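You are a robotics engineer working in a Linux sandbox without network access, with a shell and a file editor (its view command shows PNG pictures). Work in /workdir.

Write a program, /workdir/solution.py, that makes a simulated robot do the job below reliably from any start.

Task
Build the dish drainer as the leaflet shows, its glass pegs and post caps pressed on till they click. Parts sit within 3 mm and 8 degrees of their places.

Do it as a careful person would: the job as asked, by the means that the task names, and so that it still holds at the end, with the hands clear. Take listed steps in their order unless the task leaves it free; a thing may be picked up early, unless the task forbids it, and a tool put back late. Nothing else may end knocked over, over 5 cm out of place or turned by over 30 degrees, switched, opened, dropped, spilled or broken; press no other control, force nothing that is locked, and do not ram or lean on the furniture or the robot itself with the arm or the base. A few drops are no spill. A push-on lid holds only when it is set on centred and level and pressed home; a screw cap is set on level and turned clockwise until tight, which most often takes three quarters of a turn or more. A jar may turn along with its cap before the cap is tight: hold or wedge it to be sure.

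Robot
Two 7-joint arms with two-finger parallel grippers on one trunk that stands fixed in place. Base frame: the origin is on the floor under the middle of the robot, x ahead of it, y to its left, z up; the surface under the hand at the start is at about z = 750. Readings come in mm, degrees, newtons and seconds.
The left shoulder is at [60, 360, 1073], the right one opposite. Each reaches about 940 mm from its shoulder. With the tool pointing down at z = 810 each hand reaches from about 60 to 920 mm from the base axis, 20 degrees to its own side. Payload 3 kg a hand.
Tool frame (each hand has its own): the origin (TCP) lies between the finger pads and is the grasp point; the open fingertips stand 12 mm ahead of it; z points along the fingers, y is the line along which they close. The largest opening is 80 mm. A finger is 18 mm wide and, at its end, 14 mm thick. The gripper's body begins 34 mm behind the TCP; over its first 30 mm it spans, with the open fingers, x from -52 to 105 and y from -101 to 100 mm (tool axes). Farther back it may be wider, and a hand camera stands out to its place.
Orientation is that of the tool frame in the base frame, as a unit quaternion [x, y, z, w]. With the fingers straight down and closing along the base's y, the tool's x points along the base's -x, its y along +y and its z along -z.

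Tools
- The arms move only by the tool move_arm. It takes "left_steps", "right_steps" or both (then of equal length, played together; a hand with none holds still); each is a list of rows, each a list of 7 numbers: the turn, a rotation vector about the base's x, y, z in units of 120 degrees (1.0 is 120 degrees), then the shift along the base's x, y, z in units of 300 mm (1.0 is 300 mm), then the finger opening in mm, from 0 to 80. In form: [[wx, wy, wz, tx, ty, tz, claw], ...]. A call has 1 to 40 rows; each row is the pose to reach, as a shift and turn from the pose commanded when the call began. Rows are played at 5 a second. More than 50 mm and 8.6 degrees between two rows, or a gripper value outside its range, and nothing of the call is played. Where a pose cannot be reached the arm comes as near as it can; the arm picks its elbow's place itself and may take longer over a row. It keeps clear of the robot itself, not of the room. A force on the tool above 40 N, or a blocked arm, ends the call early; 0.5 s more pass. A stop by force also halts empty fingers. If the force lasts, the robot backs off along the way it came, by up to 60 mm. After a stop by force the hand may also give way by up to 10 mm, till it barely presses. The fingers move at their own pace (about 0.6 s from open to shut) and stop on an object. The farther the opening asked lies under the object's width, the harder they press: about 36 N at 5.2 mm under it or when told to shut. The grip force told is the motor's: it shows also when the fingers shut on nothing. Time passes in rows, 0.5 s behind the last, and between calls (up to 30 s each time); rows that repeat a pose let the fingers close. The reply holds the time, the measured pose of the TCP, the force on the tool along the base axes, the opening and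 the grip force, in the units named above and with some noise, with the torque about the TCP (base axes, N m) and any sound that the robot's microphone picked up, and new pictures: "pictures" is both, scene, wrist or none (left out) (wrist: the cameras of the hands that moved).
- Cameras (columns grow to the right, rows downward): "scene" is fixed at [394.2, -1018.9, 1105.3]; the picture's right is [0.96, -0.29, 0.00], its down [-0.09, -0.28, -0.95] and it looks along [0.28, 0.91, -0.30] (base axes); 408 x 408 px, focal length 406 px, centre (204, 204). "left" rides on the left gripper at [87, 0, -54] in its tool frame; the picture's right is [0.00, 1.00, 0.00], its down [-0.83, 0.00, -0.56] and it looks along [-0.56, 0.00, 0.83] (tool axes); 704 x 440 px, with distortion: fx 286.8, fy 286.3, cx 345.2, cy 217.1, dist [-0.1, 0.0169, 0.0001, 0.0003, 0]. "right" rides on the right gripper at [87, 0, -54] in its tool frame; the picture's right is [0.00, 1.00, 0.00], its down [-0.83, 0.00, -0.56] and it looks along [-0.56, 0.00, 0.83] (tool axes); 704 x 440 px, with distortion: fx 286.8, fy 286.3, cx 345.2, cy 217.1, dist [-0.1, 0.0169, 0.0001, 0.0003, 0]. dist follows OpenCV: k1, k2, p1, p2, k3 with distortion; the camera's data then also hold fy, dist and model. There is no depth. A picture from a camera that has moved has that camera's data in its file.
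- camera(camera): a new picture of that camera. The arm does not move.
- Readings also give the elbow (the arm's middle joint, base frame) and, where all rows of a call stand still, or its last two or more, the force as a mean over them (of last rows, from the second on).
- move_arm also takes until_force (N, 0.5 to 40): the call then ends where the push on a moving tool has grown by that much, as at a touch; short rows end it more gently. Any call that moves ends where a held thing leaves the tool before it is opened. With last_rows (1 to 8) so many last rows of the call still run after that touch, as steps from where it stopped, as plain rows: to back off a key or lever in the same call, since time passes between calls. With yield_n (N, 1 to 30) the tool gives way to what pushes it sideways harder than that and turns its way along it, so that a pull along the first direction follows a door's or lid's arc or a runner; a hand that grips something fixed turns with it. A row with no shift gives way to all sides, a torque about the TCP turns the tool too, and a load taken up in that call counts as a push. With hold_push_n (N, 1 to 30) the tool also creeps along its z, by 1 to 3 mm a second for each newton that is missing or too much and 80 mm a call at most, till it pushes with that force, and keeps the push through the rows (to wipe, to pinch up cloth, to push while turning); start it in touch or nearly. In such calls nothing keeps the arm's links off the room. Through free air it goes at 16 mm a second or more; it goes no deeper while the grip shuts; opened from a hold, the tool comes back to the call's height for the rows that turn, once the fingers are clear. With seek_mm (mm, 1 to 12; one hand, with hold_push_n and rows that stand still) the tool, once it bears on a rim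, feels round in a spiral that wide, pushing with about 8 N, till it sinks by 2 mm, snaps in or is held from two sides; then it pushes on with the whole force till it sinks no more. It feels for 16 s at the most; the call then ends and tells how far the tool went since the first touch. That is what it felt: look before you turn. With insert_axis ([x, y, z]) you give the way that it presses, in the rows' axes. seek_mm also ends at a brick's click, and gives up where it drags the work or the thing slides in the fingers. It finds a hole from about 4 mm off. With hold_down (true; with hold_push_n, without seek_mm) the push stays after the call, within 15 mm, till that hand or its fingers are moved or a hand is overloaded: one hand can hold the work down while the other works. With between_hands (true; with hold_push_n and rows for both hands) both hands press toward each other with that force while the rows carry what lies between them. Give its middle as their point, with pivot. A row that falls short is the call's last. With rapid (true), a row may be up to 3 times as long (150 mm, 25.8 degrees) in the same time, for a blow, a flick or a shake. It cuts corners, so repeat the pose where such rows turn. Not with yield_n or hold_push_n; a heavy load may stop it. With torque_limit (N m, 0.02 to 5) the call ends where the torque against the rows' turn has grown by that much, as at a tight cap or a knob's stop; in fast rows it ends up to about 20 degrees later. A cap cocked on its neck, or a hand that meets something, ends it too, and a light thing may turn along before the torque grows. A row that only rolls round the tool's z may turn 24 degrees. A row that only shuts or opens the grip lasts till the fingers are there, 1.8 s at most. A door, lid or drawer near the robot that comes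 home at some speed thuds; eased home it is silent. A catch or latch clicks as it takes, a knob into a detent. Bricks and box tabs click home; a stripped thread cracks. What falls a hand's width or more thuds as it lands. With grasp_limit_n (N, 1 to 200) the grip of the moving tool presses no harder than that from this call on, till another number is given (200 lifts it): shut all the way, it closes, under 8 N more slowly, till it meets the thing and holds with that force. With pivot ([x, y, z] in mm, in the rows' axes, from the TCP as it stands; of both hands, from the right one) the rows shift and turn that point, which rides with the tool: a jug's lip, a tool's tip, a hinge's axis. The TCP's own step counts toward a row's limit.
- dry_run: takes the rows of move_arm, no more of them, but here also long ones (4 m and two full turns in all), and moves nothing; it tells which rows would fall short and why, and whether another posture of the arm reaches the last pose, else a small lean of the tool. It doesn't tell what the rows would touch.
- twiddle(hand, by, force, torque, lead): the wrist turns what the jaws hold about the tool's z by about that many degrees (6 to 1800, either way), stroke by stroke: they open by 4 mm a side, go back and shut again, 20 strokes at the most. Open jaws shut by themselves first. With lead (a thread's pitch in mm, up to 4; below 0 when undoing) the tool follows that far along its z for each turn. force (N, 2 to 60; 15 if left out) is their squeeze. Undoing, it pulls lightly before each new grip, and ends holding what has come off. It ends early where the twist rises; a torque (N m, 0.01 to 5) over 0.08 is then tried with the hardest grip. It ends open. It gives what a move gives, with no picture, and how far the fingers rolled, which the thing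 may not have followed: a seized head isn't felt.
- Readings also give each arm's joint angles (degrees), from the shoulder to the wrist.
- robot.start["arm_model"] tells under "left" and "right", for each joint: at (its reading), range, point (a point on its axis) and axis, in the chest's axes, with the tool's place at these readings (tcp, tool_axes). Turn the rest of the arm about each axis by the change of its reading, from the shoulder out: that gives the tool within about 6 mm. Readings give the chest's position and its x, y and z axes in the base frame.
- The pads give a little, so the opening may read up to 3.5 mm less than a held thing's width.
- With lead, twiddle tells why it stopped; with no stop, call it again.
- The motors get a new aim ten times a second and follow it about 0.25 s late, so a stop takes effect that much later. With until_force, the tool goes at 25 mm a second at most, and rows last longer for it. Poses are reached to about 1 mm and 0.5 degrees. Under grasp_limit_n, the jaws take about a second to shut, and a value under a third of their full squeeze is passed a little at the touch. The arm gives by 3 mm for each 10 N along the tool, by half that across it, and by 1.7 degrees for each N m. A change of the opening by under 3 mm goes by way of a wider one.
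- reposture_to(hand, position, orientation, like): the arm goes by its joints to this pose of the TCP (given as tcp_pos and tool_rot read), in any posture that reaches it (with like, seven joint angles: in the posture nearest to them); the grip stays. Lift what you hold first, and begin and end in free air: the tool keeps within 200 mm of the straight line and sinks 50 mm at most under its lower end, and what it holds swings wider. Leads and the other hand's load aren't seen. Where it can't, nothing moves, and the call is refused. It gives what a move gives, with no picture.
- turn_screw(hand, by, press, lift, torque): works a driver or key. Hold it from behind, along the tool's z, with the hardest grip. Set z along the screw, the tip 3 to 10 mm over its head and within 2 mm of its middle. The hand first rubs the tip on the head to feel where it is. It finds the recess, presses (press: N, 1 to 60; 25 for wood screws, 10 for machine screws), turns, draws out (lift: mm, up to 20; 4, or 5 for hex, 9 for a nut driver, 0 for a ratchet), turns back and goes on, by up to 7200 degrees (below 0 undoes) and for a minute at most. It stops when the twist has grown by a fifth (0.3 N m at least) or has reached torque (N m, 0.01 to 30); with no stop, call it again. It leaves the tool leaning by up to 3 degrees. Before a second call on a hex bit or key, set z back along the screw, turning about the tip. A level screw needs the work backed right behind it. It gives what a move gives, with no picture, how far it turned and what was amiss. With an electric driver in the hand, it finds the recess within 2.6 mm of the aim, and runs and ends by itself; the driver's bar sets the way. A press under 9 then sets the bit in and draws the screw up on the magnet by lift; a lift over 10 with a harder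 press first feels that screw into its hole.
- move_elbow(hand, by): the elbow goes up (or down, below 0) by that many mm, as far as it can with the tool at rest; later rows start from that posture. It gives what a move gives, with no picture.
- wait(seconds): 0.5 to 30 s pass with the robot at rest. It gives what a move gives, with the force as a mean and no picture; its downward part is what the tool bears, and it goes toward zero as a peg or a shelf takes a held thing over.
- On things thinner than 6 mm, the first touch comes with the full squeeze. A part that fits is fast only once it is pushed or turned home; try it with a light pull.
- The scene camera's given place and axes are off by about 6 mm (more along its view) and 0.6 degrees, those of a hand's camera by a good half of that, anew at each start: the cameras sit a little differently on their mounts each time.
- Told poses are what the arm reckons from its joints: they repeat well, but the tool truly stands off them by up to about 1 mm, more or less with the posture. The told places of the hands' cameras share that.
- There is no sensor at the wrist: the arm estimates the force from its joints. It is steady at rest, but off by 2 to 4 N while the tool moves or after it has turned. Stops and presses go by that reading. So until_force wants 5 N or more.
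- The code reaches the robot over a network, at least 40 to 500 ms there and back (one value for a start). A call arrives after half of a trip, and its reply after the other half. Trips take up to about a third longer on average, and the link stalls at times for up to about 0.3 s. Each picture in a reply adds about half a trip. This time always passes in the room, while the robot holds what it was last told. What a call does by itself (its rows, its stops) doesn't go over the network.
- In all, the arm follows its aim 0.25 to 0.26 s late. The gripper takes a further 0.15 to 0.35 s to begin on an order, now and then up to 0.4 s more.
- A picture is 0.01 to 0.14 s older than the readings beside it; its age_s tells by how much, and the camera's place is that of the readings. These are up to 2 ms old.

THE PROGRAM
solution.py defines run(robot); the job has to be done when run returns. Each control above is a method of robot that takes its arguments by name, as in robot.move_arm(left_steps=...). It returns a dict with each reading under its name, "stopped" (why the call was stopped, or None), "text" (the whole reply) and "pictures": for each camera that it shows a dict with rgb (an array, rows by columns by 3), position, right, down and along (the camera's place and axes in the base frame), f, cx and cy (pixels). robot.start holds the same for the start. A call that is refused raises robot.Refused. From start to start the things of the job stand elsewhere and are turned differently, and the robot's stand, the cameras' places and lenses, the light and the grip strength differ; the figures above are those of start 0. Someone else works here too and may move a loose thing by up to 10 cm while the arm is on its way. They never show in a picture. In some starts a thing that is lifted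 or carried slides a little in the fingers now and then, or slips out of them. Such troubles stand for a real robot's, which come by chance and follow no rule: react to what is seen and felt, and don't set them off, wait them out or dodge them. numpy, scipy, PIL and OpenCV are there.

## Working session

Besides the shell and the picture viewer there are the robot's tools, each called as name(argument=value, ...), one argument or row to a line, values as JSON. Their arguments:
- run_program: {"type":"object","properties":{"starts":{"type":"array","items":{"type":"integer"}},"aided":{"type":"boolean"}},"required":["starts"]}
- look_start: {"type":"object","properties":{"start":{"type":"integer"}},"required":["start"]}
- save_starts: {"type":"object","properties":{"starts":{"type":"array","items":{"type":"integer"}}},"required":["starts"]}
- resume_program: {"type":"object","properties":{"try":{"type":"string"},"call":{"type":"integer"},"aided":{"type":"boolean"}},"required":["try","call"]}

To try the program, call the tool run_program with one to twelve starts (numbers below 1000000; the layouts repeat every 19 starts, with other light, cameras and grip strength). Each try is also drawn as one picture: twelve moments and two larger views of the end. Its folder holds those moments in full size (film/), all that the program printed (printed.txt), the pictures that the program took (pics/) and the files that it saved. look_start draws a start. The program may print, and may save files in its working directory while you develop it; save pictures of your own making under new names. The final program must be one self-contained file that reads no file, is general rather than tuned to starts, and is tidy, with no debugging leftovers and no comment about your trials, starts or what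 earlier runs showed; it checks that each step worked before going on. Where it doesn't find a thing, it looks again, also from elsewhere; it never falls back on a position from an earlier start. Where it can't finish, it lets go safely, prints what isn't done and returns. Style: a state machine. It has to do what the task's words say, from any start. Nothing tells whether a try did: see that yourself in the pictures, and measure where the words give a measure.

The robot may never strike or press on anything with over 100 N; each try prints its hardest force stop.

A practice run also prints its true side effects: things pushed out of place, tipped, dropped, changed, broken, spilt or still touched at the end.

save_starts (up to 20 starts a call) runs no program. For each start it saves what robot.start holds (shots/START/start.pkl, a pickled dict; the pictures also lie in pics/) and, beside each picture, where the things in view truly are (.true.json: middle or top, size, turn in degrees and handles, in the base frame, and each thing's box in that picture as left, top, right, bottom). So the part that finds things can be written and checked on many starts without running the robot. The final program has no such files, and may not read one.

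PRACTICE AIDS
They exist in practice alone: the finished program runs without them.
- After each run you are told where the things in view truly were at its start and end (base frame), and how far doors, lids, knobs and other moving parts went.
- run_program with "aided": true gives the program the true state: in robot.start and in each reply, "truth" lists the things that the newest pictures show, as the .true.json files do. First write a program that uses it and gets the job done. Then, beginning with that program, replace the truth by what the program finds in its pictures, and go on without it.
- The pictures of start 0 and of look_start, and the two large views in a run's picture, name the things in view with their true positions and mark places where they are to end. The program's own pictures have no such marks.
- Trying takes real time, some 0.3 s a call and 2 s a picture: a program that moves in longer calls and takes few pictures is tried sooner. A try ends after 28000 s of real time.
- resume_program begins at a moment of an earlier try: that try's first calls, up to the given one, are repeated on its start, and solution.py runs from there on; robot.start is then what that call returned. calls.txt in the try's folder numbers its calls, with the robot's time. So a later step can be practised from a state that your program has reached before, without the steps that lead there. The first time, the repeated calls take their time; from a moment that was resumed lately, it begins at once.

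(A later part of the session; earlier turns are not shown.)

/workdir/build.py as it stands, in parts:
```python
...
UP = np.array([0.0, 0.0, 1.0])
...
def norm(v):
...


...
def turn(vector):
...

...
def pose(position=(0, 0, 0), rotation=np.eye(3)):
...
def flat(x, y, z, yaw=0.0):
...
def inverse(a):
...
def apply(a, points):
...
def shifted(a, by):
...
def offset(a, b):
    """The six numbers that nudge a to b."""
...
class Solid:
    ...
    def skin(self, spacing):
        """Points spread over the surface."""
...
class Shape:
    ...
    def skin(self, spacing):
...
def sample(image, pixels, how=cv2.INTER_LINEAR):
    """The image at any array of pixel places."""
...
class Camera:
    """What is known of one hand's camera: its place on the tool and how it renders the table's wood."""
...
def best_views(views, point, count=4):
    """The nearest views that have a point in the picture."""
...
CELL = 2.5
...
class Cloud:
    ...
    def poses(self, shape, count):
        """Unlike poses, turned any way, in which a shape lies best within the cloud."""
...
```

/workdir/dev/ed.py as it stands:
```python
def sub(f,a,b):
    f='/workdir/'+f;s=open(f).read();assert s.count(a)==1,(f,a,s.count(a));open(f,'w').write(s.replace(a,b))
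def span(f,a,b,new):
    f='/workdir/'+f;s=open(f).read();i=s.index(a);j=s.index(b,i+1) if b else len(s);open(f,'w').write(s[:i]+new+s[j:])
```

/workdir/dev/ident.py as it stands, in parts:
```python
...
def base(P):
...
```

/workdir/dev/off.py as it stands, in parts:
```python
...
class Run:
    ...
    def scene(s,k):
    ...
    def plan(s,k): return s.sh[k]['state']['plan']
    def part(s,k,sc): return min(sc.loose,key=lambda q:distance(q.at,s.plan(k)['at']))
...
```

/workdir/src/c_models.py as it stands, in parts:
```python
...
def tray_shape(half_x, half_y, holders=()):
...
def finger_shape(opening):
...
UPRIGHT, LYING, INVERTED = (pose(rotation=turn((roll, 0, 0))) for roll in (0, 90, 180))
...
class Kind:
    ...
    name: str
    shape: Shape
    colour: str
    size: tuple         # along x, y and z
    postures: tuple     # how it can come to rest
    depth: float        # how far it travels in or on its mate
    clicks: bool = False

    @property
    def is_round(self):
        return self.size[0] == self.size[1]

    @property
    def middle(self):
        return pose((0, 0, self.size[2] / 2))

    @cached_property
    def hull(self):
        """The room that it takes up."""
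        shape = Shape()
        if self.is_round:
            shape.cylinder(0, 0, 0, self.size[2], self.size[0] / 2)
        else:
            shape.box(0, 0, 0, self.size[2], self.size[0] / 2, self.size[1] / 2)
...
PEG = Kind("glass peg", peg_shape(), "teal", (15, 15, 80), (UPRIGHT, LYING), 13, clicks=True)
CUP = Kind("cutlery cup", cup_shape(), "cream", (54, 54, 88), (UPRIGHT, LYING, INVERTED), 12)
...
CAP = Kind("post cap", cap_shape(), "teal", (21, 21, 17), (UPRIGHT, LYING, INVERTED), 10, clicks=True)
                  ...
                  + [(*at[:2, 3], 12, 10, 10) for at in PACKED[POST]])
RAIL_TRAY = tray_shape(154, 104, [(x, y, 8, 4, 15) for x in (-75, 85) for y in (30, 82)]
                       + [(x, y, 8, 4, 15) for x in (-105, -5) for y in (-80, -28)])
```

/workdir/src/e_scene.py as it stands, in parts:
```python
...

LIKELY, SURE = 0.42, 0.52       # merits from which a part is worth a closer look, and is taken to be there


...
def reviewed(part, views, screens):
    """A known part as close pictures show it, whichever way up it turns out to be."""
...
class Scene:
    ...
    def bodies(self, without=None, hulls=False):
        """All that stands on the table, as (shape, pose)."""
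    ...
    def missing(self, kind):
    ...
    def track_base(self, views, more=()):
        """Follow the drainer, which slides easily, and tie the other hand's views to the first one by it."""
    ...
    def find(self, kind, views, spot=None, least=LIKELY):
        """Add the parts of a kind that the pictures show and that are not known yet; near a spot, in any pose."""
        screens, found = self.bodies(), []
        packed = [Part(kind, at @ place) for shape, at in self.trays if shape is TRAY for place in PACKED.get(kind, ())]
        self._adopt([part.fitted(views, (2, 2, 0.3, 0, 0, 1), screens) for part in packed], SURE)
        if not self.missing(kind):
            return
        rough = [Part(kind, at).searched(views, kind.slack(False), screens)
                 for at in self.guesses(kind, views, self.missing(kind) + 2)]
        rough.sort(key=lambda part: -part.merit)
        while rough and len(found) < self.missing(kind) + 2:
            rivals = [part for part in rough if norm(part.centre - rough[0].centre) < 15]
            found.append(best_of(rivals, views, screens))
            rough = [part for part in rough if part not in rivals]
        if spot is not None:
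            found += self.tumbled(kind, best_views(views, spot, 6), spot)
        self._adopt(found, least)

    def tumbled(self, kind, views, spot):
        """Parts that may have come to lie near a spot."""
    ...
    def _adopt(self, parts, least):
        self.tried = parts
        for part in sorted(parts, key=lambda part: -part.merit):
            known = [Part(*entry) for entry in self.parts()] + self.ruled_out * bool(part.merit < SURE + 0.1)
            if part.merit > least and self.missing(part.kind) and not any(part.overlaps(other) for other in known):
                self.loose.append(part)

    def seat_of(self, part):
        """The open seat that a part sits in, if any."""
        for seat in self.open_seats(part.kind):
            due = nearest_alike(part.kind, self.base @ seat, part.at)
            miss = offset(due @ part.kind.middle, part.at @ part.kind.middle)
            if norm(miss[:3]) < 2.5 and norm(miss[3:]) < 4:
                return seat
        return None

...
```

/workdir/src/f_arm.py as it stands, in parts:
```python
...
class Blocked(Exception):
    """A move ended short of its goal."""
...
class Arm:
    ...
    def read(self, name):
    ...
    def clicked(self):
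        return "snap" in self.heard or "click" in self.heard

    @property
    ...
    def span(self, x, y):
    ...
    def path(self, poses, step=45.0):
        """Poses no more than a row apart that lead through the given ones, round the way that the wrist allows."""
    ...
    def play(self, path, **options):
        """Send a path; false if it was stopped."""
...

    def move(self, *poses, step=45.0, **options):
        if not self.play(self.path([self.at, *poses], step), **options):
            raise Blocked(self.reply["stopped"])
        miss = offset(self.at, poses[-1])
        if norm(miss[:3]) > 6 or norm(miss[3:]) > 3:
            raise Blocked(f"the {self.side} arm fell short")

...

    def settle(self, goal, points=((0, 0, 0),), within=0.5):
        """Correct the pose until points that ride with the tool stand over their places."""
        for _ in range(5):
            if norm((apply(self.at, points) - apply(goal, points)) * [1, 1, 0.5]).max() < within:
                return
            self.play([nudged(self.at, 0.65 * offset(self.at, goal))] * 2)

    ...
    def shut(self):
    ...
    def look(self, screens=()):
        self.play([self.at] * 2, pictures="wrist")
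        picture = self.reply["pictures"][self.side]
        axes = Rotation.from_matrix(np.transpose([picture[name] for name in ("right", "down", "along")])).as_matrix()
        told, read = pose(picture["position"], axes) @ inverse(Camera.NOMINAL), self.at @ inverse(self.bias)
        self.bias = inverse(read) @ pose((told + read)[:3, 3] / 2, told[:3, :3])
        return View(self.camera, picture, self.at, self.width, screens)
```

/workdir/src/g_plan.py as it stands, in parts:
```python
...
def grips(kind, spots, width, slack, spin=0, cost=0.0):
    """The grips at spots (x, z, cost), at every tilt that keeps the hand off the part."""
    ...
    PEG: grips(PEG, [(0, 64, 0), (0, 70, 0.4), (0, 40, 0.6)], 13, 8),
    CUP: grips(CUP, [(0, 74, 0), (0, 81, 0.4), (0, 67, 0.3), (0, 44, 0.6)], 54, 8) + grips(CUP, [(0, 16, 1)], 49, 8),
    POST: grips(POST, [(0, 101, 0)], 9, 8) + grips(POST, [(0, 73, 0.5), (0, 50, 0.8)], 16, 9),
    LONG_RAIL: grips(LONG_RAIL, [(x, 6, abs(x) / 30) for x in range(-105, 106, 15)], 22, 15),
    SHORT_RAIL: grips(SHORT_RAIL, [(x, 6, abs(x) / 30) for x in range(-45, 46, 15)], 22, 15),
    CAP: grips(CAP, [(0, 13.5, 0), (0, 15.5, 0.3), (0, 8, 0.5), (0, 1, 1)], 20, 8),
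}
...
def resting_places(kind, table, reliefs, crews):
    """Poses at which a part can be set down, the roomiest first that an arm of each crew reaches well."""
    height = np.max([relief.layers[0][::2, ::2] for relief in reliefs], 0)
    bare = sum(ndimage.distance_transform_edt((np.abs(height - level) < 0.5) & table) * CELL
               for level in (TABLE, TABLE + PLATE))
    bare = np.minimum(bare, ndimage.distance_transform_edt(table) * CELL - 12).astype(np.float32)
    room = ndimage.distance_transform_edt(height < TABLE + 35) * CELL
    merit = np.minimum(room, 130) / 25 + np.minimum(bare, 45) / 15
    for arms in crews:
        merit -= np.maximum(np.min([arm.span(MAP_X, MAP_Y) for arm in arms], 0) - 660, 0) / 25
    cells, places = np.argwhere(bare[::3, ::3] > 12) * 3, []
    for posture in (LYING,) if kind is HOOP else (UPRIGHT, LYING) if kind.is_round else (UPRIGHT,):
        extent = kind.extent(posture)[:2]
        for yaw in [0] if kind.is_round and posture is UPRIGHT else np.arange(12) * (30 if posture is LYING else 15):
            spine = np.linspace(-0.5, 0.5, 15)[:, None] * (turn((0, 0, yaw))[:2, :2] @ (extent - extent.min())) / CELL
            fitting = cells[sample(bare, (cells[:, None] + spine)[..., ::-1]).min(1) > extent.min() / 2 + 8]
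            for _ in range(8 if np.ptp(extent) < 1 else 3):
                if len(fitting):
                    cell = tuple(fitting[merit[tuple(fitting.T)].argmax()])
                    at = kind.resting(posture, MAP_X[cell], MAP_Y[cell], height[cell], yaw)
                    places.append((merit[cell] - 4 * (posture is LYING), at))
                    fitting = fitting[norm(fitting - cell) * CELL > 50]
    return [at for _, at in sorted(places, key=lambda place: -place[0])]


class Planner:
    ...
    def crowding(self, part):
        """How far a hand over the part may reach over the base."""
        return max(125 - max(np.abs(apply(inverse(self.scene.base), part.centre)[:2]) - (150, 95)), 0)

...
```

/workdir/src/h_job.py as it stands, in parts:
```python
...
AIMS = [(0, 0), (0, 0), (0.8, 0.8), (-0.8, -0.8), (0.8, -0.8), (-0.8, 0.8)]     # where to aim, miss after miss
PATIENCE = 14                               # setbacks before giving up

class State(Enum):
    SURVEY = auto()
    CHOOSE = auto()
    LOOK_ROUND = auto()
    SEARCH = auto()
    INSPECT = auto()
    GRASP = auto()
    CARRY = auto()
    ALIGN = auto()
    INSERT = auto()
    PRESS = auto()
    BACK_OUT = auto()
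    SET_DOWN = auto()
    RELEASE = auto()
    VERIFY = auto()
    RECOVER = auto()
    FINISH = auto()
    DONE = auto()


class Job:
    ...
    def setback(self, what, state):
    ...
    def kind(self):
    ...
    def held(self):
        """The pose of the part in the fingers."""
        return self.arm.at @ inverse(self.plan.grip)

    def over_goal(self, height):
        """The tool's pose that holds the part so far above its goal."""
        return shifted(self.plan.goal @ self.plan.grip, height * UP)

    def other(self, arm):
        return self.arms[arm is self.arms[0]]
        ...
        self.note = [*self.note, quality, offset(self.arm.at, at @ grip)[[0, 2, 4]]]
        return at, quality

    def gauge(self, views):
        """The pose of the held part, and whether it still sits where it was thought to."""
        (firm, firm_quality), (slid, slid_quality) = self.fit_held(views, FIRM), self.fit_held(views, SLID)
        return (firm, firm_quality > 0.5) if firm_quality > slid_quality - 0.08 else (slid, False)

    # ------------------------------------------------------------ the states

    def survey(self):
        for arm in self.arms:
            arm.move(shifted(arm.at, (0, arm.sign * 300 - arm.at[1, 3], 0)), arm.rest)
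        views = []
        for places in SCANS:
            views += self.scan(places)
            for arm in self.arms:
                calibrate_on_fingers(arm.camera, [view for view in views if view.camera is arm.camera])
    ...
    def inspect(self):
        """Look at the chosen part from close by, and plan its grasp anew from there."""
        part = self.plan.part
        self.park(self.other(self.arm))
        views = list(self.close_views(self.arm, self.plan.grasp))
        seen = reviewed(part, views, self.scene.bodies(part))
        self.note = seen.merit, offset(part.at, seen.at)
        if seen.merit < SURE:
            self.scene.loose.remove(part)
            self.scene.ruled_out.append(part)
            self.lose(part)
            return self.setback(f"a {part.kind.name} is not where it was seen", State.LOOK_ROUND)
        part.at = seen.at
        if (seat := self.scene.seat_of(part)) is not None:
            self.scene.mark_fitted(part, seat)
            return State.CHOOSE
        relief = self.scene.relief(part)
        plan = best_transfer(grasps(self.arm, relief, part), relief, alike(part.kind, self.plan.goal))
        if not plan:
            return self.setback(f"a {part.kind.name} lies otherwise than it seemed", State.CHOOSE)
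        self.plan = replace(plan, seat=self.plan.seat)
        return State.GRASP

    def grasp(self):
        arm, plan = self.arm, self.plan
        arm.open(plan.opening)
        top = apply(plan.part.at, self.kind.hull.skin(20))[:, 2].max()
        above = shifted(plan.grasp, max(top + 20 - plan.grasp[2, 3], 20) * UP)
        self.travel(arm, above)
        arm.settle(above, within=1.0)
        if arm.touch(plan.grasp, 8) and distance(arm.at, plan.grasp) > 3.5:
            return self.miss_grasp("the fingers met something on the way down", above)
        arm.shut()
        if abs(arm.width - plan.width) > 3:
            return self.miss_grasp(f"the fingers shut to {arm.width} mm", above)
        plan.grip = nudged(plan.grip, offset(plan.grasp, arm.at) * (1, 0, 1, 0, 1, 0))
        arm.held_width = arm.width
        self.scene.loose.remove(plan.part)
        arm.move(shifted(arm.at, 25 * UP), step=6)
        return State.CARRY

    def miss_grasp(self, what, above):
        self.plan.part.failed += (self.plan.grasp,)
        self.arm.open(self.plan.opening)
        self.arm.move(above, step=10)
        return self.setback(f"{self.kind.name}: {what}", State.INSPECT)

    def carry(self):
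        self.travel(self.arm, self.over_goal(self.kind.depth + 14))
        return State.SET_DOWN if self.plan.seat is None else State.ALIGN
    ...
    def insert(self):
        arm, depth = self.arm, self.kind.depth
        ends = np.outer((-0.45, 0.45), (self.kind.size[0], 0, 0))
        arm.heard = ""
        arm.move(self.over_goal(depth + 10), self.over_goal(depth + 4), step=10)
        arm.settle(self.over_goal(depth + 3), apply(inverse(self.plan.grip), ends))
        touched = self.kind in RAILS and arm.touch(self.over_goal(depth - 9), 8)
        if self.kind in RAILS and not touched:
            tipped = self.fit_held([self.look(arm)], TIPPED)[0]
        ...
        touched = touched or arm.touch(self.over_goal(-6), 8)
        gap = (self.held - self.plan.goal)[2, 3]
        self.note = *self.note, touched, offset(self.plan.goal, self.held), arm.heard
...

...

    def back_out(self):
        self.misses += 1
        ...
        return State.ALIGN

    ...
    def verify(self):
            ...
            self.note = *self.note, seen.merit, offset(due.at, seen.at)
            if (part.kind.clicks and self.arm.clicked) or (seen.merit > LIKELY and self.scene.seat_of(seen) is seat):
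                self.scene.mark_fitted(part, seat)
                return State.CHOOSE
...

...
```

View /workdir/view/a.png

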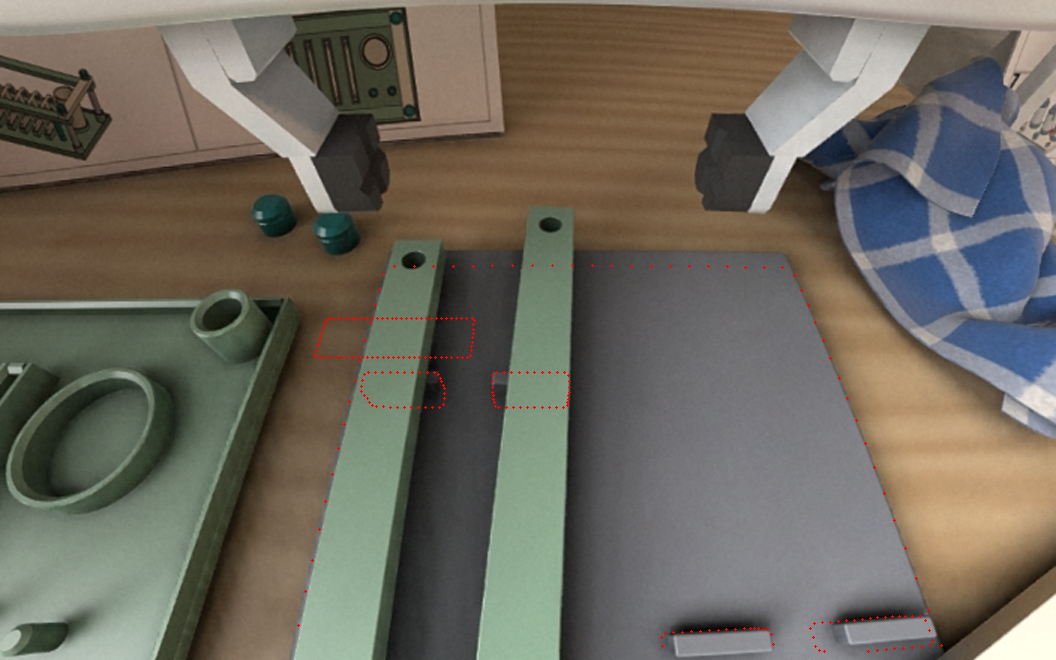

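```bash
cd /workdir/dev
python - <<'E'
from ed import *
f='src/f_arm.py'
sub(f,'''    @property
    def at(self):
        return pose(self.read("tcp_pos"), Rotation.from_quat(self.read("tool_rot")).as_matrix()) @ self.bias
''','''    @property
    def reading(self):
        return pose(self.read("tcp_pos"), Rotation.from_quat(self.read("tool_rot")).as_matrix())

    @property
    def at(self):
        return self.reading @ self.bias
''')
sub(f,'''        told, read = pose(picture["position"], axes) @ inverse(Camera.NOMINAL), self.at @ inverse(self.bias)
        self.bias = inverse(read) @ pose((told + read)[:3, 3] / 2, told[:3, :3])
''','''        told = pose(picture["position"], axes) @ inverse(Camera.NOMINAL)
        self.bias = inverse(self.reading) @ pose((told + self.reading)[:3, 3] / 2, told[:3, :3])
''')
sub(f,'''        return "snap" in self.heard or "click" in self.heard
''','''        """Whether a catch was heard to take, and not to come undone since."""
        return max(self.heard.rfind("snap"), self.heard.rfind("click")) > self.heard.rfind("pop")
''')
span(f,'    def move(','    def settle(','''    def move(self, *poses, step=45.0):
        for way in (poses, poses[-1:]):
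            if not self.play(self.path([self.at, *way], step)):
                raise Blocked(self.reply["stopped"])
            miss = offset(self.at, poses[-1])
            if norm(miss[:3]) < 6 and norm(miss[3:]) < 3:
                return
            if norm(miss[:3]) > 20 or norm(self.read("force")) > 12:
                break
        raise Blocked(f"the {self.side} arm fell short")

    def touch(self, goal, force, step=4.0):
        """Move slowly until the goal or a touch; true at a touch."""
        return not self.play(self.path([self.at, goal], step), until_force=force)

    def wiggle(self, twist):
        """Bear down lightly and circle, so that a part that stands on a chamfer slides in."""
        low = shifted(self.at, -2.5 * UP)
        phases = np.linspace(0, 4 * np.pi, 19)
        radii = 2.2 * np.sqrt(np.abs(np.sin(phases / 4)))
        self.play([low] + [flat(*low[:3, 3] + radius * np.array([np.cos(phase), np.sin(phase), 0]),
                                twist * np.sin(1.5 * phase)) @ pose(rotation=low[:3, :3])
                           for radius, phase in zip(radii, phases)])

''')
f='src/h_job.py'
sub(f,'''        return self.arm.at @ inverse(self.plan.grip)
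''','''        return self.arm.at @ inverse(self.plan.grip)

    @property
    def gap(self):
        """How high the held part is above its goal."""
        return (self.held - self.plan.goal)[2, 3]
''')
span(f,'''        gap = (self.held''','    def back_out(','''        if depth - 4 < self.gap < depth + 2:
            self.note = *self.note, "wiggle", self.gap
            arm.wiggle(twist=0 if self.kind.is_round else 100 / self.kind.size[0])
            touched = arm.touch(self.over_goal(-6), 6)
        self.note = *self.note, touched, offset(self.plan.goal, self.held), arm.heard
        if self.gap > depth - 4:
            return self.setback(f"the {self.kind.name} stopped {self.gap:.0f} mm above its seat", State.BACK_OUT)
        return State.PRESS if self.kind is PEG else State.RELEASE

    def press(self):
        """Press the part home while the fingers hold it."""
        self.bear_down()
        return State.RELEASE

    def press_top(self):
        """Press the part home with the tips of the shut fingers."""
        arm, above = self.arm, self.arm.at
        arm.shut()
        tips = apply(above, finger_shape(0).skin(4))
        tip = tips[tips[:, 2] < tips[:, 2].min() + 1].mean(0)
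        contact = shifted(above, apply(self.plan.part.at, self.kind.size[2] * UP) - tip)
        arm.move(shifted(contact, 8 * UP), step=10)
        if arm.touch(shifted(contact, -10 * UP), 6):
            self.note = [(arm.at - contact)[:3, 3]]
            self.bear_down()
        arm.move(shifted(arm.at, 10 * UP), above, step=8)
        return State.VERIFY

''')
sub(f,'''    # ------------------------------------------------------------ the states
''','''    def bear_down(self):
        """From a touch, press ever harder until the click."""
        lowest = shifted(self.arm.at, -16 * UP)
        for force in (14, 20, 26):
            if not self.arm.clicked and self.arm.read("force")[2] < 30:
                self.arm.touch(lowest, max(force - self.arm.read("force")[2], 5), step=1.5)
                self.note = *self.note, force, (self.arm.at - lowest)[:3, 3] - 16 * UP, self.arm.read("force")[2], self.arm.heard

    # ------------------------------------------------------------ the states
''')
sub(f,'''step=10)
        return State.VERIFY

    def verify''','''step=10)
        unpressed = self.kind.clicks and self.plan.seat is not None and not self.arm.clicked
        return State.PRESS_TOP if unpressed else State.VERIFY

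    def verify''')
sub(f,"    BACK_OUT = auto()\n","    PRESS_TOP = auto()\n    BACK_OUT = auto()\n")
sub(f,'''            if (part.kind.clicks and self.arm.clicked) or (seen.merit > LIKELY and self.scene.seat_of(seen) is seat):
''','''            if self.arm.clicked if part.kind.clicks else seen.merit > LIKELY and self.scene.seat_of(seen) is seat:
''')
sub(f,'''        seen = reviewed(part, views, self.scene.bodies(part))
''','''        if self.scene.on_base(part):
            self.scene.track_base(views)
        seen = reviewed(part, views, self.scene.bodies(part))
''')
sub(f,"if (seat := self.scene.seat_of(part)) is not None:","if not part.kind.clicks and (seat := self.scene.seat_of(part)) is not None:")
sub(f,"if abs(arm.width - plan.width) > 3:","if not -4 < arm.width - plan.width < 2.5:")
sub(f,"PATIENCE = 14","PATIENCE = 20")
sub('src/e_scene.py','''    def seat_of(''','''    def off_base(self, part):
        """How far a part's middle lies outside the base."""
        return max(np.abs(apply(inverse(self.base), part.centre)[:2]) - (150, 95))

    def seat_of(''')
sub(f,"self.scene.on_base(part)","self.scene.off_base(part) < 0")
sub('src/g_plan.py',"max(125 - max(np.abs(apply(inverse(self.scene.base), part.centre)[:2]) - (150, 95)), 0)","max(125 - self.scene.off_base(part), 0)")
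sub('src/e_scene.py','''        if spot is not None:
            found += self.tumbled(kind, best_views(views, spot, 6), spot)
''','''        found.sort(key=lambda part: -part.merit)
        doubtful = [part.centre for part in found[:self.missing(kind)] if part.merit < CLEAR]
        for centre in doubtful if spot is None else [spot]:
            found += self.tumbled(kind, best_views(views, centre, 6), centre)
''')
sub('src/e_scene.py','''LIKELY, SURE = 0.42, 0.52       # merits from which a part is worth a closer look, and is taken to be there
''','''# The merits from which a part is worth a closer look, is taken to be there, and leaves no doubt about its pose.
LIKELY, SURE, CLEAR = 0.42, 0.52, 0.65
''')
sub('src/e_scene.py',"bool(part.merit < SURE + 0.1)","bool(part.merit < CLEAR)")
sub('src/c_models.py','''RAIL_TRAY = tray_shape(154, 104, [(x, y, 8, 4, 15) for x in (-75, 85) for y in (30, 82)]
                       + [(x, y, 8, 4, 15) for x in (-105, -5) for y in (-80, -28)])''','''RAIL_TRAY = tray_shape(159, 104, [(x, y, 10, 7, 15) for x in (-80, 80) for y in (30, 82)]
                       + [(x, y, 10, 7, 16) for x in (-110, -10) for y in (-81, -29)])''')
f='src/g_plan.py'
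sub(f,'''    CUP: grips(CUP, [(0, 74, 0), (0, 81, 0.4), (0, 67, 0.3), (0, 44, 0.6)], 54, 8) + grips(CUP, [(0, 16, 1)], 49, 8),
''','''    CUP: (grips(CUP, [(0, 74, 0), (0, 81, 0.4), (0, 67, 0.3)], 54, 8) + grips(CUP, [(0, 44, 0.6)], 52, 8)
          + grips(CUP, [(0, 16, 1)], 49, 8)),
''')
sub(f,"grips(CAP, [(0, 13.5, 0), (0, 15.5, 0.3), (0, 8, 0.5), (0, 1, 1)], 20, 8)","grips(CAP, [(0, 14, 0), (0, 16, 0.3), (0, 8, 0.5), (0, 1, 1)], 21, 8)")
sub(f,'''            for _ in range(8 if np.ptp''','''            if kind.is_round and posture is LYING:
                track = np.outer((-80, 80), turn((0, 0, yaw))[:2, 1]) / CELL
                fitting = fitting[sample(table.astype(np.float32), (fitting[:, None] + track)[..., ::-1]).min(1) > 0.5]
            for _ in range(8 if np.ptp''')
E
cd .. && ./mk.sh && cd dev && export OMP_NUM_THREADS=1 && python det.py | cut -c1-200 && python plan.py 8 11 12 10
```

```text
0 L[907. -75.   2.] 0.9 | hoop 1 m.77 | post 1 m.77 | peg 0 m.79 | lo 1 m.84 | sh 1 m.91/0.43 | cup 0 m.91/0.43 | cap 0 m.74 21s
1 L[868. 112.   5.] 0.8 | hoop 1 m.75 | post 1 m.76 | peg 1 m.89 | lo 1 m.83 | sh 1 m.91/0.42 | cup 1 m.90/0.35 | cap 0 m.80 20s
2 L[908.  29.  10.] 0.9 | hoop 1 m.70 | post 1 m.82 | peg 1 m.86 | lo 0 m.83/0.24 | sh 1 m.86/0.37 | cup 1 m.81/0.52 | cap 0 m.61/0.18 t90 24s
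3 L[914. -32.  -4.] 0.8 | hoop 1 m.70 | post 1 m.72 | peg 1 m.85 | lo 0 m.90 | sh 0 m.94/0.40 | cup 1 m.84/0.62 | cap 0 m.88 21s
4 L[815.  -9.  10.] 1.0 | hoop 1 m.63 | post 1 m.74 | peg 1 m.89 | lo 1 m.88/0.21 | sh 1 m.88/0.39 | cup 1 m.73/0.39 | cap 0 m.76 t90 21s
5 L[800.  94.  -4.] 0.8 | hoop 1 m.59 | post 1 m.76 | peg 1 m.95 | lo 1 m.77 | sh 2 m.85/0.43 | cup 1 m.81 | cap 0 m.74 21s
6 L[885.  13.  -5.] 1.0 | hoop 1 m.75 | post 1 m.68 | peg 1 m.86 | lo 0 m.90 | sh 0 m.92/0.45 | cup 1 m.81/0.42 | cap 0 m.77 20s
7 L[840.  94.  -1.] 0.9 | hoop 1 m.70 | post 1 m.77 | peg 1 m.93 | lo 1 m.90 | sh 1 m.91/0.45 | cup 1 m.94/0.38 | cap 0 m.83 19s
8 L[912. 198.  -4.] 0.8 | hoop 1 m.70 | post 1 m.77 | peg 1 m.92 | lo 1 m.84 | sh 1 m.78/0.43 t18 | cup 1 m.77/0.32 t11 | cap 0 m.74 22s
9 L[854. 175.   2.] 0.9 | hoop 1 m.64 | post 1 m.76 | peg 0 m.89 | lo 1 m.83 | sh 1 m.90/0.44 | cup 0 m.93/0.61 | cap 0 m.74 21s
10 L[840.   8.  -5.] 0.9 | hoop 1 m.74 | post 1 m.76 | peg 1 m.83 | lo 1 m.77 t30 | sh 0 m.89/0.44 | cup 1 m.84/0.37 | cap 0 m.83 21s
11 L[889. 192.  -3.] 0.8 | hoop 1 m.77 | post 1 m.67 | peg 1 m.90 | lo 1 m.85 | sh 1 m.91/0.49 | cup 2 m.83/0.44 t56 | cap 0 m.79 22s
12 L[858. 117.   6.] 0.8 | hoop 1 m.69 | post 1 m.77 | peg 1 m.93 | lo 1 m.86 | sh 1 m.83/0.45 | cup 1 m.74/0.65 t90 | cap 0 m.72 20s
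13 L[857. -55.  -3.] 0.9 | hoop 1 m.70 | post 1 m.71 | peg 0 m.79 | lo 1 m.85 | sh 1 m.89/0.50 | cup 1 m.88/0.58 | cap 0 m.78 22s
14 L[885.  91.  -6.] 0.8 | hoop 1 m.68 | post 1 m.71 | peg 1 m.86 | lo 1 m.86 | sh 1 m.89/0.47 | cup 1 m.84/0.49 | cap 0 m.59/0.22 26s
15 L[913.  50.   1.] 0.9 | hoop 1 m.72 | post 1 m.75 | peg 1 m.68 | lo 0 m.82/0.34 | sh 1 m.89/0.32 | cup 6 m.86/0.65 | cap 0 m.69 t90 22s
16 L[913.  16.  -2.] 1.0 | hoop 1 m.76 | post 0 m.75 | peg 0 m.83 | lo 1 m.88/0.35 | sh 1 m.92/0.46 | cup 0 m.94/0.46 | cap 0 m.81 21s
17 L[758.  37.   3.] 0.9 | hoop 1 m.67 | post 1 m.80 | peg 1 m.90 | lo 1 m.86 | sh 0 m.90/0.60 t9 | cup 0 m.87/0.32 | cap 0 m.75 21s
18 L[849. 165.  -6.] 0.8 | hoop 1 m.79 | post 1 m.74 | peg 1 m.89 | lo 1 m.79 | sh 1 m.85/0.36 | cup 1 m.85/0.55 | cap 0 m.72 t90 22s
8: | l2 l4 l4 l4 l4 | l1 l1 | l2 | l2 l0 l0 l0 | l1 l1 | l5 r0 | r3/30>30[cap 522,-98] l6/30>30 r2 l1 r0 41s
11: | l8/19>16[cup 508,188 L] r2[rail 620,-412] l2[cap 665,615] l1 l4 l4 l4 l4 | l1 l0 | l7/60>30 | l1 l0 l0 l0 | l2 r0 | l1 r1 | l2 r7/30>30 r4 l0 40s
12: | l8[cup 462,225 L] r1[rail 568,-412] l2[cap 545,-180] r1[cap 650,-202] l1 l4 l4 l4 l4 | l1 l0 | l7/60>30 | l0 l0 l0 l0 | l1 r0 | r1[rail 605,-112] l0 r0 | r3 l0 l1 r0 39s
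10: | r2[rail 575,-525] r2 r5 r4 r4 l5 | l1 l0 | l0 | r4 l2 l0 l0 | r1 r1 | r2 r0 | r3 r1 r1 r1 19s
```

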